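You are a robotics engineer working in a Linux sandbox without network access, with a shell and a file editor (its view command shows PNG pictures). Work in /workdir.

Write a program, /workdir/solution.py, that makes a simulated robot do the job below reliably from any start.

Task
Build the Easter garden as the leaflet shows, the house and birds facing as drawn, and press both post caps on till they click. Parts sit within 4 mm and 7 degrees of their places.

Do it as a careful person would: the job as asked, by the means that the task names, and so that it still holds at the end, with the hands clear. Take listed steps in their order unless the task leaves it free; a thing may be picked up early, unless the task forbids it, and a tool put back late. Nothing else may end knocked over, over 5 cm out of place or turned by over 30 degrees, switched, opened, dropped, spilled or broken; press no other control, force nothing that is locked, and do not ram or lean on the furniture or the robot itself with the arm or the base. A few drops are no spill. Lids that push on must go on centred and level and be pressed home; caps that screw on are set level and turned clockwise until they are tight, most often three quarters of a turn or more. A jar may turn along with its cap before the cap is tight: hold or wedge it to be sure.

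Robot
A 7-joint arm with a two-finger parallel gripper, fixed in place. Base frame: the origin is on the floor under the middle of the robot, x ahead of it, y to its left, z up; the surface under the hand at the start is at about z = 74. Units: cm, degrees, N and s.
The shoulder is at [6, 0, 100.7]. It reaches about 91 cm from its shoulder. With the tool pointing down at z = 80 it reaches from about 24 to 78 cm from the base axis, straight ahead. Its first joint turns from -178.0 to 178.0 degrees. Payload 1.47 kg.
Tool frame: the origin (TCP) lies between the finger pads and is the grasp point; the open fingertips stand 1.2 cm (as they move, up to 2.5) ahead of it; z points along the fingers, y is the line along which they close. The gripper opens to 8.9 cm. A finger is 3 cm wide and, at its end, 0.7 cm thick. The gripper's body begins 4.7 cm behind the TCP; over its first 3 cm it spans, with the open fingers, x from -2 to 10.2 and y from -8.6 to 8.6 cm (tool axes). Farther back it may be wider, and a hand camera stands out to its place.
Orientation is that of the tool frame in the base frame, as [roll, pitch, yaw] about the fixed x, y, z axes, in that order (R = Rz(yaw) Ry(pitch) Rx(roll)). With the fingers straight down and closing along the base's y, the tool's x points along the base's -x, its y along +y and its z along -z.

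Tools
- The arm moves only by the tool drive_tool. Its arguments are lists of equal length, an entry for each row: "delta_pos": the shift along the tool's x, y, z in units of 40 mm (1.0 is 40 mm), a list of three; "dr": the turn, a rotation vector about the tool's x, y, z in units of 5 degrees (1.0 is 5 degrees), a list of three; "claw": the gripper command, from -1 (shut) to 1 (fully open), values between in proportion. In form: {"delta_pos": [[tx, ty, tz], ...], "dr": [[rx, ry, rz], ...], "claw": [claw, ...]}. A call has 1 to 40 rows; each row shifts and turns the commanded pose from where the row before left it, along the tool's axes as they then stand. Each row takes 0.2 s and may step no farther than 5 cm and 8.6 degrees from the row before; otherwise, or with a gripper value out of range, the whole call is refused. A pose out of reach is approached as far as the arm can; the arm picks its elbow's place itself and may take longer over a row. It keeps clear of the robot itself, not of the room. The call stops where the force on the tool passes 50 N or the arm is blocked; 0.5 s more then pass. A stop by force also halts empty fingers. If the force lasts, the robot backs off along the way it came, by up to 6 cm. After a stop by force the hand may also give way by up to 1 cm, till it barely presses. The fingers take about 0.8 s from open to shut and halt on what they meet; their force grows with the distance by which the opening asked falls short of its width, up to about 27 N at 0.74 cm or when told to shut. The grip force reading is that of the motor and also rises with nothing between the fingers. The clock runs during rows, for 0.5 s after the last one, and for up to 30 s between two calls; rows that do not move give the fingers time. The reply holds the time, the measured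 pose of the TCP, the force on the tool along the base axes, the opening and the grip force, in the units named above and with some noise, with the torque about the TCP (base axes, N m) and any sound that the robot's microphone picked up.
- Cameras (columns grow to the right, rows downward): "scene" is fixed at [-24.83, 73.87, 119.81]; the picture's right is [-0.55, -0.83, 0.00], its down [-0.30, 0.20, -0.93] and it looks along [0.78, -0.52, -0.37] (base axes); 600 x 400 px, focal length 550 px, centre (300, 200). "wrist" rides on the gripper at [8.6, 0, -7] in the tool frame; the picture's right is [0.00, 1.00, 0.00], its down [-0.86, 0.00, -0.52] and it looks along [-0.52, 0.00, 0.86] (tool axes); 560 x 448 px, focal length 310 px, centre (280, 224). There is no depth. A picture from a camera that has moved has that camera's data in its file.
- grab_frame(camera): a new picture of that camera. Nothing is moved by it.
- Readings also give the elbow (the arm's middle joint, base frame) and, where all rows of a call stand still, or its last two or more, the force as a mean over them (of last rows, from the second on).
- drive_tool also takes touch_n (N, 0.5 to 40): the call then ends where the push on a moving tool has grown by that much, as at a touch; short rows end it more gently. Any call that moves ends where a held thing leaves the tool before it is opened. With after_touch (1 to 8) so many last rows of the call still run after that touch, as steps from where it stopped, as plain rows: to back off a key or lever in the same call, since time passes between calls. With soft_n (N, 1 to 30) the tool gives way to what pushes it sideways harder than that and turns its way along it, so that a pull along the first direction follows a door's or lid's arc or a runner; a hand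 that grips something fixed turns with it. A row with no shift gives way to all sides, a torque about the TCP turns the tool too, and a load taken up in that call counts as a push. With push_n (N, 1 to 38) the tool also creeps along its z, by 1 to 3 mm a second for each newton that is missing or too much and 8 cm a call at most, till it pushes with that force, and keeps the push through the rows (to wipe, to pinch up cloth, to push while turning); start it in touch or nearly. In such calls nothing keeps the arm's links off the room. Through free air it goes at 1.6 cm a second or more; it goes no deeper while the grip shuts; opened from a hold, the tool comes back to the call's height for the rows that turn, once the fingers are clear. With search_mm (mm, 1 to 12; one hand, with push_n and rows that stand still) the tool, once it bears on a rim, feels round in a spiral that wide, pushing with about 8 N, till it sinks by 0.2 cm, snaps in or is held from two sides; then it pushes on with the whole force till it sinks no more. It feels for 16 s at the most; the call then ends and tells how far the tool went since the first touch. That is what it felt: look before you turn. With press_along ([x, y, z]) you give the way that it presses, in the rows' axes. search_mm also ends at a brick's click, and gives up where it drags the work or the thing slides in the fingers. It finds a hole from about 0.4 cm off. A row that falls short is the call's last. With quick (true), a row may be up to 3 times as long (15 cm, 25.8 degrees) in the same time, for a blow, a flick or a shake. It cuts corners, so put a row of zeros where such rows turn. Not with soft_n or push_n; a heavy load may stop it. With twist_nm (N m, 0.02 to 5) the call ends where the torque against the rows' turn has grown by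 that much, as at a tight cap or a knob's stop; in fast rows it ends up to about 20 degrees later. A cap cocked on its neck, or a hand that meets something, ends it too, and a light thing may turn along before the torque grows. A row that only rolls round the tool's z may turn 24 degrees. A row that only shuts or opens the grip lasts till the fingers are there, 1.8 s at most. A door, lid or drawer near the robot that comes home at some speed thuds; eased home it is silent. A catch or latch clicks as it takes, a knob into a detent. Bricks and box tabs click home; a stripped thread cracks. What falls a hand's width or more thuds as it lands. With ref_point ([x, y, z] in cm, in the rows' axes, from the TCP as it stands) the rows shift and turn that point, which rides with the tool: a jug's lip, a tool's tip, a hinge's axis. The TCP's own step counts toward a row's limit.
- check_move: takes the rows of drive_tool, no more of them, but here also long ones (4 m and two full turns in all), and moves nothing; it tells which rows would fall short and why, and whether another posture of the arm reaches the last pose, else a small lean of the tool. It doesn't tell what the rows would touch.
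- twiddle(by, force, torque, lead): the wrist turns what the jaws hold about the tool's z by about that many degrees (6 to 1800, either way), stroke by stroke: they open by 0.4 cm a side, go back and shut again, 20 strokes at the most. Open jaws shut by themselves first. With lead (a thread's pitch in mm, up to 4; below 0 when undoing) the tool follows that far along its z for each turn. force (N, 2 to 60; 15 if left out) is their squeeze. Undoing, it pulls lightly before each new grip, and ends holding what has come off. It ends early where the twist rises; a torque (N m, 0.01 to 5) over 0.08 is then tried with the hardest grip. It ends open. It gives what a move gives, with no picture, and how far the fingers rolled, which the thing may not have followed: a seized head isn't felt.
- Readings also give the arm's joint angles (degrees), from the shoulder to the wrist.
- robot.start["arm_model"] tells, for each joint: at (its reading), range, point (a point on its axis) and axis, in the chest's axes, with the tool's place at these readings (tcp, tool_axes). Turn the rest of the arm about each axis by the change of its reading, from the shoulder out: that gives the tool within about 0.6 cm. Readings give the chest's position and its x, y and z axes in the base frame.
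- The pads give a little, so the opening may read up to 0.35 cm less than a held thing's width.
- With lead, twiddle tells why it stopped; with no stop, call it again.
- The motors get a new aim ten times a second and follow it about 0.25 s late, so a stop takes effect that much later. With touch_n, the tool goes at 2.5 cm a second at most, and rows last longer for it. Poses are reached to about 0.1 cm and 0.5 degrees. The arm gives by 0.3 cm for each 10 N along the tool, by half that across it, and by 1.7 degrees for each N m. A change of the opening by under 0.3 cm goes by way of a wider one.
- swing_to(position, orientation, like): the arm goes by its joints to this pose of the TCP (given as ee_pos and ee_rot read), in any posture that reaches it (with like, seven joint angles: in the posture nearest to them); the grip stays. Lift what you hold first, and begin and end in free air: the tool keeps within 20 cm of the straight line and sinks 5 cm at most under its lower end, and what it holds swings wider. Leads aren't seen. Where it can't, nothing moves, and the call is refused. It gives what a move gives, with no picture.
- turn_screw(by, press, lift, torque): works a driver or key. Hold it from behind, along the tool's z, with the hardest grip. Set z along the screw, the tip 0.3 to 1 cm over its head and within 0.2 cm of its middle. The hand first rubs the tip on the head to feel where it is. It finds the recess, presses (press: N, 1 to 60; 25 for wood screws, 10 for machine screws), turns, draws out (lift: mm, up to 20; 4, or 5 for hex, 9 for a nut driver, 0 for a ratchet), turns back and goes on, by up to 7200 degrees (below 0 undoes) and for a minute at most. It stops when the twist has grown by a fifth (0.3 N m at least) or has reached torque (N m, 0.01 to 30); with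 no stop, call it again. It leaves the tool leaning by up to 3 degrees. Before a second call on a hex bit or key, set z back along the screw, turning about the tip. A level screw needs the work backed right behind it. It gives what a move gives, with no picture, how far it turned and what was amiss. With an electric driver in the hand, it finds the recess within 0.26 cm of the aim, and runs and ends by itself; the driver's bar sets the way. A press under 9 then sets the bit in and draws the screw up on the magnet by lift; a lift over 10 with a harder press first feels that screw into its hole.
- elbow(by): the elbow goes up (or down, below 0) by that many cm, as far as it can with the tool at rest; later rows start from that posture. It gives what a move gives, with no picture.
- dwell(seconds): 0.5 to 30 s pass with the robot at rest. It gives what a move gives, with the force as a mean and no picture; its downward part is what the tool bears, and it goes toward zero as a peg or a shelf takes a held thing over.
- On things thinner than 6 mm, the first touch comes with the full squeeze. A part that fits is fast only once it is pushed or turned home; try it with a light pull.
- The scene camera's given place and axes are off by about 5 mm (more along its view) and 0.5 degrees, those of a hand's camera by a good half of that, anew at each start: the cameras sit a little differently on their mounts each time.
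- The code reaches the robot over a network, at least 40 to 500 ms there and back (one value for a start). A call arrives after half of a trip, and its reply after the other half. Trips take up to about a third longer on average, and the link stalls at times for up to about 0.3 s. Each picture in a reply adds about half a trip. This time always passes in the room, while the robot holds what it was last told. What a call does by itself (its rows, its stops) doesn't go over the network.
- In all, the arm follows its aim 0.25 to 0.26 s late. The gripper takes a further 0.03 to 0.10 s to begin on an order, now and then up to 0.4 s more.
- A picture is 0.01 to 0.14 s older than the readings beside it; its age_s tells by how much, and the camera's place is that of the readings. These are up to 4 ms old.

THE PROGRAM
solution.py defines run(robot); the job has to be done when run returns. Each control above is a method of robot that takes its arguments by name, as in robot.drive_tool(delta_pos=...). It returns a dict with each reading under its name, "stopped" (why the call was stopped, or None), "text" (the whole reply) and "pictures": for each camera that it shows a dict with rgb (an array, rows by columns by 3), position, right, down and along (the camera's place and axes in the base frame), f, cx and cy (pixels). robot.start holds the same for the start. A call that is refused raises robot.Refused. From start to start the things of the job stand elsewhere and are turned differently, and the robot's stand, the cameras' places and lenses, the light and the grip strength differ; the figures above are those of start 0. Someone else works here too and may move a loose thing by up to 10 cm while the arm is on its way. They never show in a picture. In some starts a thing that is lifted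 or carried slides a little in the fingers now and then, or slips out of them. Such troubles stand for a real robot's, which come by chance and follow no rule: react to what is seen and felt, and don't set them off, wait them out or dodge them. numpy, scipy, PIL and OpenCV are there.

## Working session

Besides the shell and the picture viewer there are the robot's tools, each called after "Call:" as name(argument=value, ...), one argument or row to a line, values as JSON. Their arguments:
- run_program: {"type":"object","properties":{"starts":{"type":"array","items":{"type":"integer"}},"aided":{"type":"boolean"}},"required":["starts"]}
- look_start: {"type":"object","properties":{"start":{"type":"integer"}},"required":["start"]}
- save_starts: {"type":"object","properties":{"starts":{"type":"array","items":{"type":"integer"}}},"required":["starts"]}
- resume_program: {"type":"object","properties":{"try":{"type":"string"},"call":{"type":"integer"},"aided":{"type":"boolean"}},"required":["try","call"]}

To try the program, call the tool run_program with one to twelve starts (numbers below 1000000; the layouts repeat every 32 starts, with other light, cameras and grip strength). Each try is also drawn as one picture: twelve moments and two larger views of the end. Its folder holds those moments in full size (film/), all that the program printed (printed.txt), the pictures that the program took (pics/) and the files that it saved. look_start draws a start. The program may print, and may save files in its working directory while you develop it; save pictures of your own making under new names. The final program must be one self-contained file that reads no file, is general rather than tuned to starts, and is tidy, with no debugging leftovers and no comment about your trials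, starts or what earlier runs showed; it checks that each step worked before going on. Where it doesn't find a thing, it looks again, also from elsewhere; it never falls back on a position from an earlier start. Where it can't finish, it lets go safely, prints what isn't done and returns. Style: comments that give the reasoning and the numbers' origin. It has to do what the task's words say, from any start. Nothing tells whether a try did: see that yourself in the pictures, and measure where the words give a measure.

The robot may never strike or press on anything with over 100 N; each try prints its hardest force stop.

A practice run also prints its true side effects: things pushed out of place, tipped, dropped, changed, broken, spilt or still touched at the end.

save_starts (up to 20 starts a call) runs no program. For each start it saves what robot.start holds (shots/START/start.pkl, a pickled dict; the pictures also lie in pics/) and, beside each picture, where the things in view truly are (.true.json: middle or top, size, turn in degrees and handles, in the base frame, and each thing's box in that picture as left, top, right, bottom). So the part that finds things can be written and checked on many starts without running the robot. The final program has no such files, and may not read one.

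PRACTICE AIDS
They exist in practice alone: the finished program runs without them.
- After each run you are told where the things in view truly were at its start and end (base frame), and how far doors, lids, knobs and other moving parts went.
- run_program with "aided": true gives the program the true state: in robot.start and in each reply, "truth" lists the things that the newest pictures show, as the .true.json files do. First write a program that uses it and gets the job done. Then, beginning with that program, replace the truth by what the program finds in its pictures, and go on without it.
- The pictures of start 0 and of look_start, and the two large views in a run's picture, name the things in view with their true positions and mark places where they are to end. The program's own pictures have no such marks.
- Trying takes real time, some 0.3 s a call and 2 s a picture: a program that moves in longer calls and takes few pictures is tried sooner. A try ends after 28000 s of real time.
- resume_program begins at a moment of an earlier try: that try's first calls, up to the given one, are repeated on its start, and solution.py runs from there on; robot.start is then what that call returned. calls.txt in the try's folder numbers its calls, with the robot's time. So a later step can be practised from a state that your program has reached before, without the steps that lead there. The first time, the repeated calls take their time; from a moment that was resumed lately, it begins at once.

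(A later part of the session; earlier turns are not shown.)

```bash
cd /workdir; grep -n "====" runs/011_start10/log.txt; awk '/==== 13/,/==== 19/' runs/011_start10/log.txt | cut -c1-230 | head -150
```

```text
13:[  22    30] do_step ==== 0 post
47:[  83   120] do_step ==== 1 post
60:[ 106   154] do_step ==== 2 picket
74:[ 135   190] do_step ==== 3 picket
86:[ 157   220] do_step ==== 4 picket
98:[ 180   250] do_step ==== 5 picket
110:[ 203   281] do_step ==== 6 picket
123:[ 231   319] do_step ==== 7 picket
135:[ 259   352] do_step ==== 8 rail
151:[ 280   382] do_step ==== 9 cap
175:[ 341   524] do_step ==== 10 cap
200:[ 400   664] do_step ==== 11 house
216:[ 429   724] do_step ==== 12 roof
229:[ 460   760] do_step ==== 13 red tulip
249:[ 513   842] do_step ==== 14 pink tulip
284:[ 604   989] do_step ==== 15 purple tulip
320:[ 696  1142] do_step ==== 16 hen
343:[ 757  1208] do_step ==== 17 chick
375:[ 839  1316] do_step ==== 18 chick
389:[ 863  1383] do_step ==== 19 egg
[ 460   760] do_step ==== 13 red tulip
[ 468   767]   identify -> red tulip True [39.24 17.77  0.43] tilt 89 yaw 124 sup 0.69 paint 2.3 area 23.2 merit 100.5
[ 468   792]   plan -> to mat [14.71 -0.54  0.4 ] tilt 84 yaw 56 cost 10.5 w 2.15 open 3.0 lean 10/15 cam [0.8 0.6 0.2] [ 0.9 -0.4  0.3] tcp [-1.73  1.05  6.59]
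[ 471   801]     last_look -> [ 0.    0.   -0.01] sup 0.77 paint 2.2 area 7.9 merit 35.8
[ 475   804]   pick -> gap 2.04 of 2.15 off [-0.02 -0.    0.07]
[ 478   808]   regard -> True kept [-0.04 -0.18  0.16] [-0.5  1.5  1.5] sup 0.78 paint 1.6 area 8.4 merit 32.7 | slid [-0.13 -0.18  0.22] [-0.9  1.4  1.5] sup 0.79 paint 1.6 area 8.4 merit 33.5 
[ 480   809]     . 4 F [0.0, 0.1, 0.0] gap 2.04 foot [-0.44  0.35  0.09] |  | 
[ 481   811]     . 2 F [0.1, 0.0, 0.8] gap 2.04 foot [ 0.06  0.01 -0.  ] | row 8: TOUCH | 
[ 481   811]   insert -> True
[ 492   819]   identify -> red tulip True [17.95 -1.96  0.68] tilt 83 yaw 53 sup 0.89 paint 2.6 area 24.3 merit 128.1
[ 492   820]   plan -> to plate [ 5.06 15.58  0.78] tilt 0 yaw -58 cost 4.1 w 2.15 open 3.0 lean 60/23 cam [-0.5  0.2  0.9] [-0.1  0.9 -0.4] tcp [-1.39  0.72  7.41]
[ 495   823]     last_look -> [-0.01  0.    0.  ] sup 0.82 paint 2.5 area 8.2 merit 41.0
[ 499   826]   pick -> gap 2.08 of 2.15 off [-0.02 -0.    0.07]
[ 503   831]   regard -> True kept [ 0.07 -0.08  0.02] [0.8 0.5 0.3] sup 0.71 paint 0.1 area 8.0 merit 17.5 | slid [ 0.05 -0.07  0.05] [ 0.6  0.7 -0.4] sup 0.68 paint 0.1 area 8.1 merit 17.0 
[ 505   833]     . 4 F [0.5, 0.3, 0.4] gap 2.08 foot [-0.01  0.04  1.66] |  | 
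[ 506   834]     regard -> True kept [ 0.09 -0.03 -0.02] [0.3 0.8 0.2] sup 0.59 paint -0.8 area 8.0 merit 7.8 | slid [-2.53  0.08  0.47] [ -0.8 -25.9   0.7] sup 0.61 paint -0.5 area 7.9 merit 10.2 
[ 507   834]     . 4 F [0.4, 0.2, 0.5] gap 2.08 foot [0.   0.04 1.47] |  | 
[ 508   838]     . 14.0 F [1.6, -1.1, -0.7] gap 2.08 foot [-0.08  0.16 -0.01] | row 15: TOUCH | 
[ 508   838]   insert -> True
[ 513   842]   standing -> -0.17 n1 sup 0.77 paint 1.1 area 6.5 merit 22.5 [-0.05 -0.11 -0.18] turn 1.7
[ 513   842] do_step ==== 14 pink tulip
[ 520   847]   identify -> pink tulip True [29.16 18.54  0.73] tilt 83 yaw -112 sup 0.86 paint 2.3 area 24.3 merit 118.2
[ 520   862]   plan -> to plate [ 8.35 15.61  0.79] tilt 0 yaw 46 cost 13.6 w 2.15 open 3.0 lean 30/53 cam [-0.8  0.3  0.5] [ 0.6 -0.1 -0.8] tcp [ 1.14 -1.91  6.56]
[ 523   868]     last_look -> [-0.01  0.01  0.01] sup 0.92 paint 2.9 area 7.8 merit 43.9
[ 527   871]   pick -> gap 2.06 of 2.15 off [-0.04  0.   -0.05]
[ 531   876]   regard -> True kept [-0.02 -0.01  0.05] [ 0.5 -0.3  0.5] sup 0.69 paint -1.1 area 7.8 merit 7.7 | slid [-0.73  0.01  0.84] [ 0.7 -9.   1. ] sup 0.87 paint -1.1 area 7.7 merit 11.9 TAKEN
[ 533   879]     . 4 F [0.3, 0.3, -0.1] gap 2.06 foot [ 0.08 -0.06  1.79] |  | 
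[ 534   880]     regard -> True kept [ 0.09 -0.01 -0.06] [-0.6  1.  -1.2] sup 0.78 paint -0.8 area 7.8 merit 12.1 | slid [ 0.37 -0.01 -0.34] [-0.8  4.5 -1.5] sup 0.83 paint -0.7 area 7.8 merit 13.6 
[ 535   881]     . 4 F [0.0, -0.4, 0.1] gap 2.06 foot [ 0.06 -0.09  1.52] |  | 
[ 536   883]     . 14.0 F [-0.2, -0.4, 0.3] gap 2.06 foot [0.16 0.01 1.15] | row 9: TOUCH | 
[ 537   906]     . 14.0 4 F [0.9, 2.4, 9.0] gap 2.01 foot [0.4  0.35 0.3 ] |  | mean force: [0.67, 0.95, 7.49] the tool went since the first touch: [0.38, 0.09, -0.81]
[ 537   906]   insert -> True
[ 538   907]   . F [1.9, 2.2, 5.1] gap 2.01  |  | 
[ 542   911]   standing -> None n1 sup 0.27 paint -2.5 area 8.0 merit -13.7 [-0.03  0.01  0.89] turn 0.3
[ 547   914]   standing -> None n2 sup 0.20 paint -1.8 area 14.7 merit -18.4 [-0.03  0.08 -0.23] turn 1.2
[ 553   919]   identify -> pink tulip True [ 7.75 15.27  2.7 ] tilt 82 yaw 58 sup 0.72 paint 1.7 area 20.8 merit 81.1
[ 559   926]   identify -> pink tulip True [ 7.76 15.26  2.76] tilt 83 yaw 57 sup 0.80 paint 1.8 area 20.9 merit 88.2
[ 559   940]   plan -> to mat [17.64 -5.58  0.31] tilt 83 yaw -3 cost 13.2 w 0.6 open 1.4 lean 0/1 cam [-0.8  0.6 -0. ] [0.1 1.  0. ] tcp [-0.72 -2.04  2.55]
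[ 563   948]     last_look -> [-0.    0.01 -0.  ] sup 0.68 paint 2.1 area 8.2 merit 33.7
[ 567   951]   pick -> gap 0.58 of 0.6 off [-0.04  0.   -0.01]
[ 570   955]   regard -> True kept [0.04 0.01 0.01] [ 0.2  0.2 -0.5] sup 0.63 paint 1.8 area 7.8 merit 28.4 | slid [0.06 0.   0.09] [ 0.8  1.2 -0.5] sup 0.63 paint 1.8 area 7.8 merit 28.7 
[ 572   957]     . 4 F [0.6, 0.3, -0.9] gap 0.58 foot [-0.14 -0.47  0.05] |  | 
[ 573   958]     . 2 F [-0.5, 0.7, -0.1] gap 0.58 foot [ 0.02 -0.04 -0.01] | row 6: TOUCH | 
[ 573   958]   insert -> True
[ 584   968]   identify -> pink tulip True [17.96 -2.09  0.7 ] tilt 83 yaw -120 sup 0.90 paint 2.7 area 24.3 merit 130.4
[ 584   968]   plan -> to plate [ 8.36 15.6   0.78] tilt 0 yaw -13 cost 4.2 w 2.15 open 3.0 lean 50/33 cam [-0.1 -0.6  0.8] [ 0.8 -0.2 -0.5] tcp [1.79 0.1  7.11]
[ 587   971]     last_look -> [-0.01 -0.01 -0.01] sup 0.90 paint 2.7 area 8.1 merit 43.7
[ 591   974]   pick -> gap 2.05 of 2.15 off [ 0.03 -0.   -0.1 ]
[ 594   977]   regard -> True kept [ 0.04 -0.06 -0.  ] [0.9 0.4 0.7] sup 0.58 paint -0.8 area 7.7 merit 7.2 | slid [-1.87  0.04  0.84] [  0.1 -20.    1.9] sup 0.68 paint -1.1 area 8.0 merit 7.6 
[ 596   980]     . 4 F [-0.4, 0.5, -0.1] gap 2.05 foot [-0.03  0.03  1.74] |  | 
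[ 597   981]     regard -> True kept [-0.03  0.08  0.04] [-0.8 -0.5 -0.3] sup 0.76 paint -1.3 area 7.6 merit 7.3 | slid [-0.05  0.07  0.06] [-1.1 -1.2 -0.8] sup 0.79 paint -1.3 area 7.6 merit 7.8 
[ 598   982]     . 4 F [-0.1, -0.8, -0.6] gap 2.05 foot [ 0.03 -0.06  1.44] |  | 
[ 599   986]     . 14.0 F [-0.1, 0.4, 12.8] gap 2.05 foot [0.12 0.15 0.01] |  | 
[ 599   986]   insert -> True
[ 604   989]   standing -> 0.06 n1 sup 0.86 paint 1.1 area 7.7 merit 28.2 [ 0.01 -0.08  0.06] turn 1.3
[ 604   989] do_step ==== 15 purple tulip
[ 611   996]   identify -> purple tulip True [26.69  7.61  0.71] tilt 83 yaw 11 sup 0.87 paint 2.5 area 24.5 merit 125.7
[ 611   996]   plan -> to plate [11.71 15.69  0.76] tilt 0 yaw 107 cost 4.1 w 2.15 open 3.0 lean 50/33 cam [ 0.1 -0.6  0.8] [ 0.8 -0.1 -0.5] tcp [-0.69 -1.65  7.12]
[ 614   999]     last_look -> [-0.   -0.01  0.  ] sup 0.87 paint 2.7 area 8.2 merit 43.4
[ 618  1002]   pick -> gap 2.08 of 2.15 off [ 0.03 -0.   -0.03]
[ 621  1006]   regard -> True kept [ 0.02 -0.04  0.02] [0.6 0.1 0.4] sup 0.65 paint -0.9 area 7.7 merit 7.9 | slid [-0.87 -0.01  0.74] [ 1.5 -9.9  4.1] sup 0.66 paint -0.9 area 8.0 merit 8.6 
[ 623  1009]     . 4 F [0.7, -1.0, -0.5] gap 2.08 foot [-0.05 -0.05  1.57] |  | 
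[ 624  1010]     regard -> True kept [-0.03 -0.02  0.01] [ 0.1 -0.2 -0.3] sup 0.76 paint -1.2 area 7.8 merit 8.4 | slid [-0.05 -0.02  0.03] [ 0.1  0.4 -0.3] sup 0.77 paint -1.2 area 7.9 merit 8.8 
[ 625  1010]     . 4 F [-0.1, -0.1, -0.3] gap 2.08 foot [-0.07 -0.04  1.28] |  | 
[ 626  1013]     . 14.0 F [0.1, 0.1, 0.8] gap 2.08 foot [-0.03 -0.1   1.23] | row 8: TOUCH | 
[ 627  1035]     . 14.0 4 F [1.5, 0.1, 7.6] gap 2.08 foot [ 0.15 -0.51  0.55] |  | mean force: [0.29, 0.11, 7.53] the tool went since the first touch: [0.24, -0.38, -0.67]
[ 627  1035]   insert -> True
[ 628  1036]   . F [1.6, -1.1, 2.9] gap 2.08  |  | 
[ 632  1039]   standing -> None n1 sup 0.18 paint -2.6 area 7.8 merit -16.1 [0.04 0.   0.85] turn 0.6
[ 637  1043]   standing -> None n2 sup 0.14 paint -2.8 area 15.1 merit -36.4 [-0.03  0.01 -0.15] turn 0.4
[ 643  1049]   identify -> purple tulip True [14.05 17.28  2.41] tilt 117 yaw -49 sup 0.87 paint 2.6 area 23.5 merit 123.2
[ 651  1056]   identify -> purple tulip True [14.07 17.24  2.43] tilt 117 yaw 69 sup 0.83 paint 2.6 area 20.8 merit 107.1
[ 651  1072]   plan -> to mat [14.92 -0.14  0.32] tilt 83 yaw 58 cost 19.5 w 2.15 open 3.0 lean 18/36 cam [-0.9  0.4 -0. ] [-0.7  0.4 -0.6] tcp [-0.23  2.27  5.78]
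[ 654  1079]     last_look -> [-0.    0.01 -0.  ] sup 0.90 paint 2.3 area 3.6 merit 18.0
[ 658  1084]   pick -> gap 2.05 of 2.15 off [ 0.01  0.   -0.07]
[ 661  1088]   regard -> True kept [-0.01 -0.07 -0.07] [-0.1  0.7 -0.5] sup 0.85 paint 2.0 area 4.3 merit 19.5 | slid [-0.12 -0.07  0.25] [ 1.2 -0.5 -1.1] sup 0.84 paint 2.1 area 4.4 merit 20.4 
[ 663  1090]     . 4 F [0.1, 0.8, -0.3] gap 2.05 foot [-0.    0.51  0.12] |  | 
[ 664  1092]     . 2 F [0.6, 0.8, 0.7] gap 2.05 foot [ 0.04 -0.08 -0.01] | row 9: TOUCH | 
[ 664  1092]   insert -> True
[ 675  1101]   identify -> purple tulip True [18.04 -2.03  0.68] tilt 83 yaw 56 sup 0.88 paint 2.7 area 24.2 merit 129.4
[ 675  1101]   plan -> to plate [11.68 15.68  0.77] tilt 0 yaw -118 cost 4.1 w 2.15 open 3.0 lean 60/23 cam [-0.4  0.3  0.9] [ 0.9 -0.2 -0.4] tcp [-0.5   1.49  7.41]
[ 678  1106]     last_look -> [-0.    0.01  0.  ] sup 0.83 paint 2.5 area 8.3 merit 41.8
[ 682  1109]   pick -> gap 2.03 of 2.15 off [ 0.05  0.   -0.03]
[ 685  1114]   regard -> True kept [0.03 0.03 0.  ] [-0.3  0.2  0.5] sup 0.68 paint -0.7 area 7.8 merit 10.3 | slid [0.02 0.04 0.02] [-0.1  0.5  1.2] sup 0.71 paint -0.7 area 7.8 merit 11.1 
[ 687  1117]     . 4 F [-0.2, -0.7, -0.5] gap 2.03 foot [-0.08 -0.02  1.69] |  | 
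[ 688  1118]     regard -> True kept [ 0.01 -0.01  0.  ] [ 0.   0.1 -0.3] sup 0.74 paint -0.8 area 7.8 merit 11.4 | slid [-0.02 -0.    0.05] [-0.   0.7 -0.3] sup 0.79 paint -0.8 area 7.8 merit 12.8 
[ 689  1119]     . 4 F [-0.3, 0.0, -0.1] gap 2.03 foot [-0.    0.04  1.34] |  | 
[ 690  1121]     . 14.0 F [-0.5, -0.6, 1.5] gap 2.03 foot [-0.21  0.12  1.17] | row 8: TOUCH | 
[ 691  1139]     . 14.0 4 F [0.1, 1.6, 0.7] gap 2.03 foot [-0.65  0.27 -0.06] | row 3: it sank and bears again, or is held from two sides | mean force: [0.06, 0.1, 7.45] the tool went since the first touch: [0.19, -0.53, -1.27]
[ 691  1139]   insert -> True
[ 696  1142]   standing -> -0.01 n1 sup 0.83 paint 1.5 area 7.5 merit 30.3 [ 0.06  0.2  -0.01] turn 3.2
[ 696  1142] do_step ==== 16 hen
[ 704  1151]   identify -> hen True [ 4.62 -5.45  3.02] tilt 0 yaw 90 sup 0.76 paint 2.0 area 31.8 merit 136.0
[ 704  1152]   plan -> to plate [-0.47 14.36  0.9 ] tilt 0 yaw 2 cost 2.5 w 2.6 open 3.4 lean 10/10 cam [-0.   1.  -0.2] [ 1.   0.  -0.2] tcp [-0.61  0.    4.48]
[ 709  1156]     last_look -> [ 0. -0. -0.] sup 0.86 paint 1.9 area 7.9 merit 35.4
[ 713  1160]   pick -> gap 2.36 of 2.6 off [0.03 0.   0.04]
[ 716  1163]   regard -> True kept [ 0.05 -0.03  0.01] [ 0.1  0.4 -1. ] sup 0.78 paint 1.6 area 7.5 merit 29.3 | slid [ 0.06 -0.03  0.  ] [ 0.1  0.4 -1.1] sup 0.77 paint 1.6 area 7.5 merit 29.0 
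[ 716  1163]   recover holding
[ 720  1170]     regard -> True kept [ 0.02  0.01 -0.01] [-0.1  0.2  0.5] sup 0.78 paint 1.8 area 7.6 merit 31.6 | slid [ 0.03  0.01 -0.02] [-0.1  0.1  0.4] sup 0.79 paint 1.8 area 7.5 merit 31.6 
[ 722  1172]       . 4 F [-1.3, 0.9, -0.1] gap 2.36 foot [-0.05  0.16  0.44] |  | 
[ 723  1174]       . 2 F [-0.1, -0.5, 0.1] gap 2.36 foot [-0.01  0.01 -0.04] | row 7: TOUCH | 
[ 723  1174]     insert -> True
[ 734  1183]   identify -> hen True [17.92 -2.04  3.05] tilt 0 yaw 30 sup 0.80 paint 2.3 area 36.0 merit 169.8
[ 734  1184]   plan -> to plate [-0.44 14.39  0.88] tilt 0 yaw 1 cost 0.3 w 2.6 open 3.4 lean 0/0 cam [ 0.9  0.5 -0. ] [ 1.  0. -0.] tcp [0.   0.   4.35]
[ 739  1187]     last_look -> [-0.01 -0.02 -0.01] sup 0.89 paint 2.2 area 8.0 merit 39.0
[ 743  1191]   pick -> gap 2.32 of 2.6 off [ 0.06  0.   -0.02]
[ 747  1196]   regard -> True kept [-0.01 -0.04  0.03] [ 0.3 -0.7 -0.3] sup 0.74 paint 1.6 area 7.2 merit 27.3 | slid [-0.01 -0.04  0.09] [ 0.4  0.  -0.4] sup 0.72 paint 1.6 area 7.3 merit 27.2 
[ 749  1198]     . 4 F [-0.8, 0.1, 0.1] gap 2.32 foot [ 0.05 -0.07  1.58] |  | 
[ 750  1199]     regard -> True kept [ 0.01 -0.01  0.02] [0.  0.3 0.1] sup 0.74 paint 1.2 area 7.2 merit 24.8 | slid [ 0.01 -0.01  0.08] [0.1 0.9 0. ] sup 0.76 paint 1.2 area 7.3 merit 25.4 
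[ 751  1200]     . 4 F [0.3, -0.1, -0.6] gap 2.32 foot [ 0.04 -0.02  1.28] |  | 
[ 752  1204]     . 14.0 F [-0.7, 1.1, 1.1] gap 2.32 foot [-0.03  0.03 -0.01] | row 14: TOUCH | 
[ 752  1204]   insert -> True
[ 753  1205]   . F [1.8, 3.3, 0.0] gap 2.32  |  | 
[ 757  1208]   standing -> 0.04 n1 sup 0.92 paint 1.3 area 8.0 merit 32.3 [-0.01 -0.03  0.04] turn 0.6
[ 757  1208] do_step ==== 17 chick
[ 765  1215]   identify -> chick True [32.03 33.23  2.09] tilt 0 yaw 127 sup 0.87 paint 2.6 area 27.0 merit 142.5
[ 765  1216]   plan -> to plate [-4.34  9.28  0.88] tilt 0 yaw -88 cost 0.7 w 2.9 open 3.9 lean 10/10 cam [ 1.  -0.1  0.2] [-0.8  0.6  0.2] tcp [-0.11 -0.13  3.92]
[ 770  1220]     last_look -> [ 0.   -0.01 -0.01] sup 0.82 paint 2.6 area 8.4 merit 42.2
[ 774  1223]   pick -> gap 2.69 of 2.9 off [ 0.03 -0.   -0.03]
[ 778  1229]     track -> plate True [0.03 0.08] 0.08
[ 778  1230]   regard -> True kept [ 0.01 -0.03  0.01] [ 0.1 -0.3  0.4] sup 0.84 paint 1.1 area 10.0 merit 36.1 | slid [ 0.   -0.04 -0.02] [ 0.1 -1.2  1.5] sup 0.87 paint 1.1 area 9.9 merit 37.0 
[ 778  1230]   recover holding
[ 780  1233]     regard -> True kept [ 0.05 -0.01  0.  ] [ 0.1  1.  -0.2] sup 0.87 paint 0.9 area 10.1 merit 35.4 | slid [ 0.07 -0.   -0.01] [-0.   1.  -0.3] sup 0.87 paint 0.9 area 10.0 merit 35.3 
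[ 782  1235]       . 4 F [-1.0, -1.3, -1.3] gap 2.69 foot [ 0.04 -0.15  0.48] |  | 
[ 783  1237]       . 2 F [-0.1, -0.7, 0.5] gap 2.69 foot [-0.02 -0.04 -0.01] | row 8: TOUCH | 
[ 783  1237]     insert -> True
[ 794  1247]   identify -> chick True [18.   -2.08  2.76] tilt 0 yaw -172 sup 0.82 paint 2.7 area 27.8 merit 144.1
[ 794  1247]   plan -> to plate [-4.41  9.3   0.88] tilt 0 yaw -88 cost 1.3 w 2.9 open 3.8 lean 0/0 cam [ 1.   0.2 -0. ] [-0.1  1.  -0. ] tcp [0.9  0.03 3.86]
[ 797  1251]     last_look -> [ 0.01 -0.01 -0.01] sup 0.89 paint 2.7 area 8.9 merit 47.3
[ 801  1254]   pick -> gap 2.74 of 2.9 off [0.06 0.   0.1 ]
[ 804  1256]   regard -> True kept [ 0.11 -0.   -0.01] [-0.7  1.1 -1.1] sup 0.89 paint 2.1 area 9.6 merit 46.1 | slid [ 0.3  -0.01  0.13] [-0.7  8.2 -1.9] sup 0.77 paint 2.1 area 10.0 merit 44.3 
[ 806  1259]     . 4 F [-0.8, -0.2, -0.3] gap 2.67 foot [0.04 0.05 1.61] |  | 
[ 807  1260]     regard -> True kept [ 0.01  0.03 -0.  ] [-0.6  0.1  0.2] sup 0.84 paint 1.6 area 9.6 merit 39.6 | slid [-0.03 -0.03 -0.06] [ 1.3 -1.6 16.5] sup 0.86 paint 1.6 area 9.4 merit 39.4 
[ 808  1261]     . 4 F [-0.6, 0.1, -0.2] gap 2.67 foot [0.05 0.07 1.32] |  | 
[ 809  1263]     . 14.0 F [-0.6, 1.0, 1.1] gap 2.67 foot [-0.34  0.02  0.97] | row 9: TOUCH | 
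[ 810  1277]     . 14.0 4 F [0.7, -0.3, -2.1] gap 2.67 foot [-1.31 -0.01 -0.17] | row 3: it sank and bears again, or is held from two sides | mean force: [1.51, 0.87, 8.61] the tool went since the first touch: [0.67, 0.08, -1.18]
[ 810  1277]   insert -> True
[ 815  1282]   standing -> None n1 sup 0.05 paint -2.8 area 8.9 merit -23.7 [ 0.01 -0.01 -0.13] turn 0.3
[ 821  1286]   standing -> None n2 sup 0.17 paint -3.0 area 19.4 merit -47.6 [ 0.02 -0.    1.09] turn 0.2
[ 831  1296]   identify -> chick True [-4.84 13.09  3.41] tilt 103 yaw 145 sup 0.79 paint 1.3 area 26.8 merit 97.9
[ 831  1300]     plan_aside -> NONE
[ 831  1300]   plan -> NONE
[ 839  1311]   identify -> chick True [-4.85 13.12  3.37] tilt 104 yaw 147 sup 0.77 paint 0.8 area 26.8 merit 84.7
[ 839  1316]     plan_aside -> NONE
[ 839  1316]   plan -> NONE
[ 839  1316] do_step -> FAILED
[ 839  1316] do_step ==== 18 chick
[ 845  1325]   identify -> chick True [-4.82 13.11  3.37] tilt 104 yaw 146 sup 0.84 paint 1.0 area 30.1 merit 105.7
[ 845  1333]     plan_aside -> NONE
[ 845  1333]   plan -> NONE
```

```bash
cd /workdir; cat dev/t13.py dev/mont.py; awk '/==== 0/,/==== 3 /' runs/011_start10/log.txt | cut -c1-200; awk '/==== 8/,/==== 13 /' runs/011_start10/log.txt | cut -c1-200 | grep -v "identify\|last_look"
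```

```text
from lib import *
run=sys.argv[1]; P=shots(run); ims=[]
for c in map(int,sys.argv[2:]):
    v,W,part,p=shot(run,c,P)
    if part: T=p['T']@p['held']; ims.append(overlay([(part.model,T)],v,2,apply(T,part.model.middle),100))
    else: ims.append(cv2.resize(overlay([(t.model,t.T) for t in W.things(W.mat,W.leaflet)],v,1),(400,400)))
mont(ims,4,'../v/a.png')
import cv2,numpy as np
def mont(ims,cols,fn,labels=None,scale=1,rgb=True):
    out=[]
    h=max(i.shape[0] for i in ims); w=max(i.shape[1] for i in ims)
    for k,i in enumerate(ims):
        if i.ndim==2: i=np.dstack([i]*3)
        t=np.zeros((h,w,3),np.uint8); t[:i.shape[0],:i.shape[1]]=i[...,::-1] if rgb else i
        if scale!=1: t=cv2.resize(t,None,fx=scale,fy=scale,interpolation=cv2.INTER_CUBIC if scale>1 else cv2.INTER_AREA)
        if labels is not None: cv2.putText(t,str(labels[k]),(3,14),0,0.5,(0,255,255),1)
        out.append(t)
    while len(out)%cols: out.append(np.zeros_like(out[0]))
    cv2.imwrite(fn,np.vstack([np.hstack(out[i:i+cols]) for i in range(0,len(out),cols)]))
[  22    30] do_step ==== 0 post
[  22    31]   plan -> to plate [-12.    20.63   0.91] tilt 0 yaw 0 cost 0.1 w 1.6 open 2.4 lean 0/0 cam [ 0.  1. -0.] [-0.  1. -0.] tcp [0.   0.   4.31]
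[  26    38]       track -> holders True [0.21 0.02] 0.13
[  26    38]     last_look -> [ 0.15  0.01 -0.02] sup 0.83 paint 2.0 area 5.8 merit 25.8
[  30    41]   pick -> gap 1.6 of 1.6 off [0.03 0.   0.  ]
[  34    47]     track -> plate True [0.13 0.01] 0.02
[  34    47]   regard -> True kept [-0.01 -0.03  0.01] [ 0.3 -0.4 -0.1] sup 0.72 paint 0.1 area 6.6 merit 14.6 | slid [-0.02 -0.03  0.03] [ 0.4 -0.3  0.3] sup 0.71 paint 0.1 area 6.6 merit 14.4 
[  36    48]     . 4 F [0.9, 0.0, 1.0] gap 1.6 foot [-0.08 -0.01  1.52] |  | 
[  37    49]     regard -> True kept [0.01 0.02 0.02] [-0.3  0.2  0.2] sup 0.70 paint -0.2 area 6.6 merit 12.7 | slid [-0.03 -0.01  0.09] [-0.1  1.   5. ] sup 0.77 paint -0.1 area 6.6 merit 14.6 
[  38    50]     . 4 F [0.4, 0.0, 0.3] gap 1.6 foot [-0.02  0.02  1.3 ] |  | 
[  39    52]     . 14.0 F [0.0, -0.6, -0.4] gap 1.6 foot [-0.01 -0.02  0.89] | row 8: TOUCH | 
[  40    69]     . 14.0 4 F [3.9, -6.6, 9.3] gap 1.6 foot [ 0.6  -0.66 -0.08] |  | mean force: [-0.34, 0.34, 7.32] the tool went since the first touch: [-0.7, -0.54, -0.02]
[  40    69]   insert -> True
[  41    70]   . F [1.4, -2.8, 6.4] gap 1.6  |  | 
[  45    73]     track -> plate False [0. 0.] 0.00
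[  45    73]   standing -> None n1 sup 0.27 paint -1.3 area 5.6 merit -2.6 [0.02 0.03 0.29] turn 0.5
[  50    78]     track -> plate False [0. 0.] 0.00
[  50    78]   standing -> None n2 sup 0.40 paint -0.7 area 15.2 merit 7.0 [-0.04  0.02  0.88] turn 1.8
[  56    83]   identify -> post True [-11.51  19.58   4.06] tilt 0 yaw 1 sup 0.93 paint 1.4 area 21.9 merit 91.6
[  56    84]   plan -> to plate [-11.94  20.57   0.92] tilt 0 yaw -0 cost 0.0 w 1.6 open 2.4 lean 0/0 cam [-0.  1. -0.] [ 0.  1. -0.] tcp [ 0.   -0.    4.31]
[  60    87]     last_look -> [-0.  0.  0.] sup 0.87 paint 1.5 area 5.8 merit 24.1
[  64    92]   pick -> gap 1.6 of 1.6 off [ 0.01  0.   -0.05]
[  67    95]     track -> plate False [0. 0.] 0.00
[  67    95]   regard -> False kept [-0.03 -0.01 -0.  ] [ 0.  -0.4 -0.1] sup 0.66 paint 0.2 area 6.6 merit 14.3 | slid [-0.07 -0.01  0.07] [-0.   0.   0.1] sup 0.67 paint 0.2 area 6.7 merit 14.8 
[  70    99]   track -> plate True [-0.69 -0.55] 1.66
[  72   102]     track -> plate True [ 0.11 -0.01] -0.01
[  72   102]   regard -> True kept [-0.02 -0.02 -0.  ] [ 0.  -0.2 -0.1] sup 0.69 paint 0.3 area 6.6 merit 15.5 | slid [-0.04  0.02  0.03] [-0.4  0.1 -5.3] sup 0.75 paint 0.3 area 6.6 merit 16.7 
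[  74   105]     . 4 F [0.4, -0.1, 0.1] gap 1.6 foot [-0.03  0.05  1.5 ] |  | 
[  75   106]     regard -> True kept [0.01 0.01 0.01] [-0.1  0.3  0.1] sup 0.74 paint -0.2 area 6.6 merit 13.5 | slid [-0.04 -0.02  0.1 ] [0.3 1.2 6.1] sup 0.78 paint -0.2 area 6.8 merit 14.7 
[  76   108]     . 4 F [-0.4, -0.1, 0.3] gap 1.6 foot [-0.03  0.04  1.27] |  | 
[  77   110]     . 14.0 F [-0.8, -0.5, 1.2] gap 1.6 foot [-0.03  0.01  0.97] | row 7: TOUCH | 
[  78   115]     . 14.0 4 F [-0.7, 0.2, 0.7] gap 1.6 foot [ 0.02 -0.11 -0.14] | row 3: it sank and bears again, or is held from two sides | mean force: [-2.52, 0.15, 7.46] the tool went since the firs
[  78   115]   insert -> True
[  83   120]   standing -> -0.1 n1 sup 0.85 paint 1.5 area 5.8 merit 23.1 [ 0.01 -0.01 -0.1 ] turn 0.3
[  83   120] do_step ==== 1 post
[  83   121]   plan -> to plate [12.44 20.32  0.9 ] tilt 0 yaw 2 cost 0.0 w 1.6 open 2.4 lean 0/0 cam [ 0.  1. -0.] [-0.  1. -0.] tcp [0.   0.   4.31]
[  87   124]     last_look -> [ 0.02 -0.01 -0.01] sup 0.90 paint 1.7 area 5.8 merit 25.7
[  91   129]   pick -> gap 1.59 of 1.6 off [0.05 0.   0.02]
[  95   137]     track -> plate True [-0.12 -0.06] 0.05
[  95   137]   regard -> True kept [ 0.04 -0.03  0.04] [ 0.3  0.1 -0.4] sup 0.68 paint 0.7 area 6.6 merit 18.1 | slid [ 0.31 -0.03  0.13] [ 0.4 10.7 -0.5] sup 0.65 paint 0.6 area 7.3 merit 18.1 
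[  97   139]     . 4 F [0.0, 0.5, -0.9] gap 1.59 foot [-0.01  0.04  1.64] |  | 
[  98   140]     regard -> True kept [0.   0.   0.01] [-0.   0.1  0.3] sup 0.68 paint 0.4 area 6.6 merit 16.1 | slid [-0.03 -0.03  0.06] [0.2 0.4 3.3] sup 0.74 paint 0.5 area 6.5 merit 17.7 
[  99   141]     . 4 F [0.5, 0.0, 0.2] gap 1.59 foot [0.01 0.02 1.37] |  | 
[ 100   144]     . 14.0 F [-0.9, 1.2, 1.1] gap 1.59 foot [ 0.   -0.03  0.92] | row 8: TOUCH | 
[ 101   150]     . 14.0 4 F [0.0, -0.3, 0.6] gap 1.59 foot [-0.05 -0.1  -0.08] | row 3: it sank and bears again, or is held from two sides | mean force: [-1.78, 1.38, 6.82] the tool went since the fir
[ 101   150]   insert -> True
[ 106   154]   standing -> -0.08 n1 sup 0.86 paint 1.6 area 5.8 merit 24.1 [-0.01  0.02 -0.08] turn 0.8
[ 106   154] do_step ==== 2 picket
[ 106   155]   plan -> to plate [-7.98 19.6   0.83] tilt 0 yaw -178 cost 0.0 w 0.5 open 1.3 lean 0/0 cam [-1. -0. -0.] [ 1.  0. -0.] tcp [-0.    0.    5.27]
[ 111   159]       track -> holders True [-0.09 -0.  ] 0.00
[ 111   159]     last_look -> [-0.1   0.04 -0.03] sup 0.91 paint 2.4 area 2.8 merit 14.2
[ 115   164]   pick -> gap 0.46 of 0.5 off [0.   0.   0.01]
[ 119   170]     track -> plate True [0.08 0.02] -0.06
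[ 119   170]   regard -> True kept [ 0.01 -0.03  0.03] [ 0.4 -0.2 -0.5] sup 0.81 paint -1.7 area 1.7 merit 1.2 | slid [0.02 0.03 0.04] [-0.4 -0.1 -3.9] sup 0.84 paint -1.7 area 1.7 merit 1.4 
[ 121   175]     . 4 F [-0.1, 0.0, 0.6] gap 0.46 foot [-0.06  0.05  1.63] |  | 
[ 122   176]     regard -> True kept [ 0.03 -0.   -0.  ] [ 0.   0.4 -0.2] sup 0.94 paint -2.4 area 1.7 merit 0.6 | slid [ 0.03 -0.    0.  ] [ 0.   0.4 -0.4] sup 0.94 paint -2.4 area 1.7 merit 0.6 
[ 123   177]     . 4 F [-0.4, 0.0, 1.0] gap 0.46 foot [-0.11  0.05  1.37] |  | 
[ 124   181]     . 14.0 F [0.0, 1.2, 0.8] gap 0.46 foot [0.01 0.   0.07] | row 15: TOUCH | 
[ 124   181]   insert -> True
[ 129   186]   standing -> 0.49 n1 sup 0.82 paint -1.0 area 2.7 merit 4.0 [-0.    0.    0.49] turn 0.1
[ 135   190]   standing -> -0.07 n2 sup 0.86 paint 0.6 area 11.3 merit 36.2 [-0.01 -0.01 -0.07] turn 1.0
[ 135   190] do_step ==== 3 picket
[ 259   352] do_step ==== 8 rail
[ 259   353]   plan -> to plate [ 0.5  19.81  5.62] tilt 0 yaw 2 cost 1.8 w 1.7 open 2.5 lean 10/10 cam [ 1.   0.  -0.2] [ 1.   0.  -0.2] tcp [0.28 0.   2.09]
[ 262   355]       track -> holders True [-0.11 -0.01] -0.06
[ 266   359]   pick -> gap 1.7 of 1.7 off [0.05 0.   0.07]
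[ 269   362]     track -> plate True [ 0.06 -0.03] 0.17
[ 269   362]   regard -> True kept [ 0.01 -0.01 -0.02] [ 0.4 -0.4 -0.2] sup 0.51 paint 0.9 area 38.5 merit 93.5 | slid [-0.14 -0.07  0.18] [ 8.4 -1.4 -1.4] sup 0.62 paint 1.0 area 39.6 merit 112.7 TAK
[ 271   365]     . 4 F [-0.5, -0.1, -0.5] gap 1.7 foot [-0.04 -0.08  3.47] |  | 
[ 272   365]       track -> plate True [0.08 0.05] 0.44
[ 272   366]     regard -> True kept [-0.   -0.04 -0.01] [ 3.5  0.1 -0.7] sup 0.67 paint 0.4 area 39.9 merit 96.4 | slid [ 0.01 -0.05 -0.04] [ 5.1  0.2 -1. ] sup 0.67 paint 0.4 area 39.9 merit 96.6 
[ 273   367]     . 4 F [0.3, -0.2, -0.8] gap 1.7 foot [0.03 0.08 3.24] |  | 
[ 274   368]     . F [0.6, 1.0, -0.5] gap 1.7 foot [ 0.02 -0.02  3.14] |  | 
[ 275   377]     . 14.0 F [0.3, -1.3, 11.8] gap 1.7 foot [-0.02  0.19 -0.14] |  | 
[ 275   377]   insert -> True
[ 280   381]     track -> plate True [-0.1  -0.03] -0.56
[ 280   382]   standing -> 0.01 n1 sup 0.89 paint 0.5 area 24.3 merit 76.9 [ 0.03 -0.    0.01] turn 0.5
[ 280   382] do_step ==== 9 cap
[ 289   408]   plan -> to mat [17.27 -1.32  0.99] tilt 89 yaw 46 cost 17.2 w 2.02 open 2.8 lean 20/19 cam [-0.3  0.9 -0.3] [-0.7  0.6 -0.3] tcp [-0.99  1.85  1.21]
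[ 296   427]   pick -> gap 1.91 of 2.02 off [ 0.05 -0.   -0.03]
[ 300   438]   regard -> True kept [ 0.01 -0.03  0.02] [ 0.2  0.3 -0.7] sup 0.81 paint 1.8 area 3.3 merit 13.8 | slid [-0.13 -0.02  0.18] [ 0.8  0.  -0.7] sup 0.87 paint 1.8 area 3.3 merit 14.8 
[ 302   441]     . 4 F [0.3, 0.7, 0.1] gap 1.91 foot [-0.27  0.49 -0.  ] |  | 
[ 303   445]     . 2 F [0.8, 0.2, 0.0] gap 1.91 foot [ 0.05 -0.1  -0.04] | row 10: TOUCH | 
[ 303   445]   insert -> True
[ 314   460]   plan -> to plate [-11.5   19.61   6.42] tilt 0 yaw -118 cost 8.0 w 2.02 open 2.8 lean 60/28 cam [-0.4  0.4  0.9] [-0.6  0.7 -0.5] tcp [-0.6  -1.68  2.39]
[ 321   472]   pick -> gap 1.93 of 2.02 off [-0.08 -0.   -0.04]
[ 326   484]     track -> plate True [0.05 0.08] -0.03
[ 326   484]   regard -> True kept [-0.03  0.   -0.01] [ 0.  -0.2 -0.1] sup 0.60 paint -0.6 area 3.8 merit 4.5 | slid [-0.24 -0.01  0.16] [ 0.  -2.3  0.9] sup 1.00 paint -0.6 area 3.8 merit 9.3 TAKEN
[ 328   488]     . 4 F [-0.6, -0.3, 0.3] gap 1.93 foot [-0.02 -0.01  1.57] |  | 
[ 329   489]     regard -> True kept [-0. -0.  0.] [0.1 0.2 0.1] sup 1.00 paint -0.6 area 3.8 merit 9.2 | slid [-0.08 -0.    0.06] [ 0.1 -1.   0.1] sup 1.00 paint -0.6 area 3.9 merit 9.3 
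[ 330   490]     . 4 F [-0.4, 0.1, 0.3] gap 1.93 foot [ 0.02 -0.01  1.18] |  | 
[ 331   500]     . 14.0 F [0.8, -0.4, 0.5] gap 1.93 foot [-0.04 -0.02 -0.09] | row 14: TOUCH | heard: snap
[ 331   500]   insert -> True
[ 336   507]     track -> plate True [-0.08 -0.02] 0.03
[ 336   507]   standing -> -0.03 n1 sup 1.00 paint 2.6 area 3.9 merit 21.7 [ 0.01 -0.01 -0.03] turn 0.1
[ 336   507]   press cap 35
[ 340   521]     . 35 F [-1.1, -0.1, 35.1] gap 0.02  |  | 
[ 341   524] do_step ==== 10 cap
[ 348   552]   plan -> to plate [12.44 20.29  6.4 ] tilt 0 yaw -43 cost 8.1 w 2.02 open 2.8 lean 50/36 cam [-0.4 -0.5  0.8] [ 0.5  0.7 -0.6] tcp [-0.24  1.95  2.13]
[ 355   575]   pick -> gap 1.95 of 2.02 off [-0.04  0.   -0.02]
[ 355   575]   recover holding
[ 359   584]     regard -> True kept [ 0.05 -0.02  0.04] [0.4 0.9 0.4] sup 0.59 paint 0.3 area 3.6 merit 7.6 | slid [ 0.01 -0.02  0.09] [ 0.2 -2.2  1.9] sup 0.76 paint 0.3 area 3.7 merit 9.6 TAKEN
[ 361   587]       . 4 F [-1.1, 0.4, -0.7] gap 1.95 foot [0.02 0.55 0.02] |  | 
[ 362   590]       . 2 F [0.0, 0.1, 0.2] gap 1.95 foot [ 0.11 -0.02  0.02] | row 8: TOUCH | 
[ 362   590]     insert -> True
[ 374   617]   plan -> to plate [12.44 20.29  6.4 ] tilt 0 yaw -43 cost 10.6 w 2.02 open 2.8 lean 50/39 cam [ 0.5 -0.4  0.8] [ 0.8  0.1 -0.6] tcp [1.2  1.48 1.86]
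[ 381   632]   pick -> gap 1.94 of 2.02 off [0.02 0.   0.05]
[ 385   637]     track -> plate True [ 0.03 -0.11] -0.10
[ 385   637]   regard -> True kept [ 0.01 -0.01  0.01] [0.2 0.4 0.4] sup 0.91 paint -1.7 area 3.6 merit 3.8 | slid [-0.04 -0.02  0.05] [ 0.4 -0.7  1.8] sup 0.94 paint -1.7 area 3.6 merit 4.1 
[ 387   639]     . 4 F [-0.2, -1.0, -0.2] gap 1.94 foot [0.1  0.07 1.48] |  | 
[ 388   640]     regard -> True kept [ 0.   -0.01  0.  ] [0.1 0.2 0.5] sup 0.91 paint -1.7 area 3.6 merit 3.8 | slid [-0.01 -0.01  0.01] [0.  0.2 1.4] sup 0.91 paint -1.7 area 3.6 merit 3.8 
[ 389   641]     . 4 F [0.3, -0.1, 0.3] gap 1.94 foot [0.03 0.06 1.19] |  | 
[ 390   647]     . 14.0 F [-0.7, 0.3, 2.3] gap 1.94 foot [-0.01  0.1  -0.03] | row 14: TOUCH | 
[ 390   647]   insert -> True
[ 391   649]   . F [-1.2, -0.3, 3.4] gap 1.94  |  | 
[ 395   652]   standing -> 0.12 n1 sup 0.66 paint 2.2 area 3.9 merit 16.1 [0.01 0.   0.12] turn 0.4
[ 395   652]   press cap 35
[ 399   662]     . 35 F [-2.9, 4.0, 30.8] gap 0.0  |  | heard: snap
[ 400   664] do_step ==== 11 house
[ 407   674]   plan -> to plate [-8.48 14.33  0.92] tilt 0 yaw 2 cost 0.0 w 4.8 open 5.6 lean 0/0 cam [ 1.  -0.2  0. ] [-0.  1. -0.] tcp [0.  0.  5.5]
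[ 414   682]   pick -> gap 4.8 of 4.8 off [-0.02  0.   -0.03]
[ 418   685]     track -> plate True [0.01 0.12] -0.03
[ 418   686]   regard -> True kept [-0.02 -0.01 -0.02] [-0.2 -0.2 -0.3] sup 0.88 paint 2.6 area 31.5 merit 165.9 | slid [-0.02 -0.01 -0.03] [-0.2 -0.2 -0.3] sup 0.88 paint 2.6 area 31.5 merit 165.5 
[ 420   689]     . 4 F [0.3, -0.1, -1.3] gap 4.8 foot [ 0.02 -0.02  1.59] |  | 
[ 421   690]     regard -> True kept [-0.04  0.02  0.02] [-0.2 -0.5 -0.4] sup 0.78 paint 0.4 area 31.3 merit 85.6 | slid [-0.05  0.02  0.02] [-0.2 -0.5 -0.5] sup 0.78 paint 0.4 area 31.2 merit 85.1 
[ 422   691]     . 4 F [-0.2, 0.4, -0.6] gap 4.8 foot [-0.    0.01  1.29] |  | 
[ 423   693]     . 14.0 F [0.3, -0.5, -1.4] gap 4.8 foot [-0.02 -0.02  0.84] | row 8: TOUCH | 
[ 424   720]     . 14.0 4 F [1.0, 1.0, 2.8] gap 4.8 foot [-0.36 -0.08 -0.13] |  | mean force: [-0.46, -0.53, 6.94] the tool went since the first touch: [-0.13, 0.34, -0.03]
[ 424   720]   insert -> True
[ 425   721]   . F [-0.5, 0.6, 4.6] gap 4.8  |  | 
[ 429   724]     track -> plate True [-0.16  0.35] -0.11
[ 429   724]   standing -> -0.08 n1 sup 0.90 paint 0.9 area 30.9 merit 111.4 [-0.02  0.   -0.08] turn 0.2
[ 429   724] do_step ==== 12 roof
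[ 436   732]   plan -> to plate [-8.93 14.19  6.59] tilt 0 yaw -178 cost 0.3 w 4.8 open 5.6 lean 0/0 cam [-0.  1. -0.] [ 1.  0. -0.] tcp [0.  0.  2.6]
[ 443   738]   pick -> gap 4.82 of 4.8 off [-0.01  0.   -0.08]
[ 449   745]   regard -> True kept [-0.02 -0.02  0.02] [-0.3 -0.7 -0.7] sup 0.85 paint 2.8 area 22.2 merit 119.0 | slid [-0.03 -0.03  0.2 ] [ 0.6  2.2 -0.3] sup 0.85 paint 2.8 area 22.4 merit 120.4 
[ 451   747]     . 4 F [-0.4, -0.1, -1.5] gap 4.82 foot [ 0.02 -0.    1.59] |  | 
[ 452   748]     regard -> True kept [-0.01  0.02  0.03] [-1.3  0.2 -0.4] sup 0.79 paint 2.8 area 22.3 merit 115.9 | slid [-0.02  0.04  0.04] [-1.7  0.2 -0.7] sup 0.81 paint 2.8 area 22.3 merit 117.1 
[ 453   749]     . 4 F [1.2, -0.2, -0.2] gap 4.82 foot [-0.02 -0.02  1.27] |  | 
[ 454   751]     . 14.0 F [-1.2, -0.5, 1.4] gap 4.82 foot [ 0.   -0.1   1.03] | row 8: TOUCH | 
[ 455   756]     . 14.0 4 F [-0.2, -0.7, 1.7] gap 4.82 foot [-0.    0.   -0.08] | row 3: it sank and bears again, or is held from two sides | mean force: [-1.68, 0.78, 6.67] the tool went since the fi
[ 455   756]   insert -> True
[ 460   760]   standing -> -0.15 n1 sup 0.93 paint 2.7 area 26.7 merit 147.5 [-0.01  0.02 -0.15] turn 1.5
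[ 460   760] do_step ==== 13 red tulip
```

```bash
cd /workdir/dev; python3 t13.py 11 37 534 597 807 750 329 452 272; cd ..; awk '/==== 19/,/end/' runs/011_start10/log.txt | cut -c1-220 | head -60
```

```text
[ 863  1383] do_step ==== 19 egg
[ 871  1395]   identify -> egg True [25.47 31.67  1.58] tilt 0 yaw -74 sup 0.76 paint 1.7 area 19.7 merit 79.3
[ 871  1397]   plan -> to plate [10.07 10.04  0.86] tilt 0 yaw -88 cost 0.3 w 2.6 open 3.4 lean 0/0 cam [ 0.3  0.9 -0. ] [ 0.5  0.8 -0. ] tcp [ 0.   -0.    4.09]
[ 875  1401]     last_look -> [-0.01 -0.   -0.01] sup 0.71 paint 1.5 area 6.2 merit 22.6
[ 879  1404]   pick -> gap 2.53 of 2.6 off [-0.    0.   -0.04]
[ 883  1410]   regard -> True kept [ 0.09 -0.01  0.02] [-0.3  1.3  0. ] sup 0.80 paint 0.2 area 7.1 merit 18.3 | slid [0.11 0.04 0.01] [-0.8  1.7 32.9] sup 0.87 paint 0.2 area 7.1 merit 19.8 
[ 885  1413]     . 4 F [-1.0, -0.5, -0.7] gap 2.53 foot [0.04 0.03 1.69] |  | 
[ 886  1414]     regard -> True kept [ 0.04 -0.02  0.  ] [ 0.2  0.6 -0. ] sup 0.82 paint -0.0 area 7.2 merit 17.3 | slid [ 0.04  0.   -0.02] [ -1.4  -0.  -47. ] sup 0.88 paint -0.0 area 7.1 merit 18.6 
[ 887  1415]     . 4 F [0.0, -1.1, -0.1] gap 2.53 foot [ 0.05 -0.08  1.4 ] |  | 
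[ 888  1418]     . 14.0 F [-1.2, 1.1, 0.8] gap 2.47 foot [-0.3   0.17  0.88] | row 10: TOUCH | 
[ 889  1430]     . 14.0 4 F [1.0, 0.1, 0.8] gap 2.47 foot [-1.27  0.84 -0.39] | row 3: it sank and bears again, or is held from two sides | mean force: [1.11, -0.87, 9.23] the tool went since the first touch: [0.84, -0.5
[ 889  1430]   insert -> True
[ 894  1436]   standing -> None n1 sup 0.18 paint -2.5 area 6.6 merit -12.5 [0.   0.04 0.39] turn 0.9
[ 900  1440]   standing -> None n2 sup 0.16 paint -2.6 area 13.8 merit -28.7 [-0.04  0.05 -0.03] turn 1.5
[ 906  1445]   identify -> egg True [11.14 11.74  3.23] tilt 86 yaw -32 sup 0.90 paint 1.3 area 25.4 merit 102.4
[ 906  1446]   identify -> chick False 
[ 906  1446]   search chick
[ 913  1452]     identify -> chick True [-4.82 13.09  3.48] tilt 104 yaw 148 sup 0.88 paint 1.3 area 25.7 merit 101.5
[ 913  1475]   plan -> to mat [16.09 -0.91  1.  ] tilt 83 yaw -123 cost 14.8 w 2.6 open 3.4 lean 20/10 cam [ 0.5  0.9 -0. ] [ 0.9 -0.5  0. ] tcp [ 1.31 -1.67  2.21]
[ 917  1486]     last_look -> [ 0.   -0.   -0.01] sup 0.93 paint 1.5 area 7.7 merit 33.1
[ 921  1489]   pick -> gap 2.53 of 2.6 off [ 0.05 -0.   -0.01]
[ 924  1493]   regard -> True kept [ 0.03 -0.04  0.06] [0.7 0.3 0.3] sup 0.96 paint 1.8 area 6.8 merit 31.9 | slid [ 0.01 -0.05  0.1 ] [1.6 0.5 0.4] sup 0.98 paint 1.9 area 6.8 merit 32.4 
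[ 926  1495]     . 4 F [0.4, 0.2, 0.5] gap 2.53 foot [ 0.3  -0.44  0.14] |  | 
[ 927  1497]     . 2 F [0.8, -0.1, 1.0] gap 2.53 foot [-0.03  0.03  0.01] | row 8: TOUCH | 
[ 927  1497]   insert -> True
[ 938  1508]   identify -> egg True [17.94 -2.28  1.17] tilt 86 yaw -104 sup 0.95 paint 2.0 area 24.7 merit 119.8
[ 938  1532]   plan -> to plate [10.06 10.02  0.88] tilt 0 yaw 92 cost 8.3 w 2.6 open 3.4 lean 20/66 cam [ 0.8 -0.5 -0.3] [-0.1  0.4  0.9] tcp [-1.67 -0.43  3.76]
[ 941  1542]     last_look -> [0.01 0.   0.  ] sup 0.93 paint 2.0 area 6.7 merit 31.8
[ 945  1546]   pick -> gap 2.54 of 2.6 off [ 0.02  0.   -0.07]
[ 949  1552]   regard -> True kept [-0.02 -0.04  0.02] [ 0.5 -0.2  0.4] sup 0.87 paint 0.3 area 6.1 merit 17.9 | slid [-0.15 -0.06  0.12] [ 42.6  -0.1 -18.2] sup 0.97 paint 0.4 area 6.1 merit 20.1 TAKEN
[ 953  1558]   regard -> True kept [ 0.    0.   -0.02] [ 0.1 -0.3 -0.2] sup 0.94 paint 0.1 area 6.1 merit 18.2 | slid [ 0.02  0.01 -0.04] [ 0.3 -0.4 -0.4] sup 0.95 paint 0.1 area 6.1 merit 18.2 
[ 955  1560]     . 4 F [-0.9, 0.6, 0.0] gap 2.54 foot [-0.04  0.08  1.6 ] |  | 
[ 956  1561]     regard -> True kept [ 0.02 -0.04  0.03] [0.3 0.7 0.6] sup 0.94 paint 0.1 area 6.1 merit 18.1 | slid [ 0.04 -0.07  0.04] [13.6  1.4 -4.6] sup 0.97 paint 0.1 area 6.1 merit 18.6 
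[ 957  1562]     . 4 F [0.5, -0.1, -0.6] gap 2.54 foot [0.03 0.1  1.26] |  | 
[ 958  1565]     . 14.0 F [0.6, -0.3, -0.6] gap 2.54 foot [ 0.04 -0.05  0.86] | row 9: TOUCH | 
[ 959  1590]     . 14.0 4 F [-3.7, 5.6, 10.1] gap 2.47 foot [ 0.5  -0.53  0.1 ] |  | mean force: [0.26, 0.97, 8.17] the tool went since the first touch: [0.51, 0.38, -0.73]
[ 959  1590]   insert -> True
[ 960  1591]   . F [-2.0, 3.4, 7.3] gap 2.47  |  | 
[ 964  1596]   standing -> None n1 sup 0.05 paint -3.0 area 6.4 merit -18.2 [0.03 0.   1.06] turn 0.6
[ 969  1601]     track -> plate True [-0.07  0.03] 0.07
[ 969  1601]   standing -> None n2 sup 0.06 paint -3.0 area 13.5 merit -38.2 [-0.11 -0.05  0.15] turn 2.7
[ 975  1606]   identify -> egg False 
[ 975  1606]   search egg
[ 982  1611]     identify -> egg False 
[ 994  1622]     identify -> egg True [-2.58 10.3   3.29] tilt 86 yaw -75 sup 0.86 paint 0.3 area 54.3 merit 157.8
[1000  1629]   identify -> egg True [-2.51 10.32  3.23] tilt 86 yaw -56 sup 0.89 paint 0.8 area 24.8 merit 84.6
[1000  1647]     plan_aside -> NONE
[1000  1647]   plan -> NONE
[1000  1647]   clear_away chick
[1006  1661]     identify -> chick True [-4.81 13.08  3.4 ] tilt 104 yaw 140 sup 0.79 paint 0.7 area 30.4 merit 93.1
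[1006  1662]     plan_aside -> NONE
[1006  1662] do_step -> FAILED
[1006  1662] end
```

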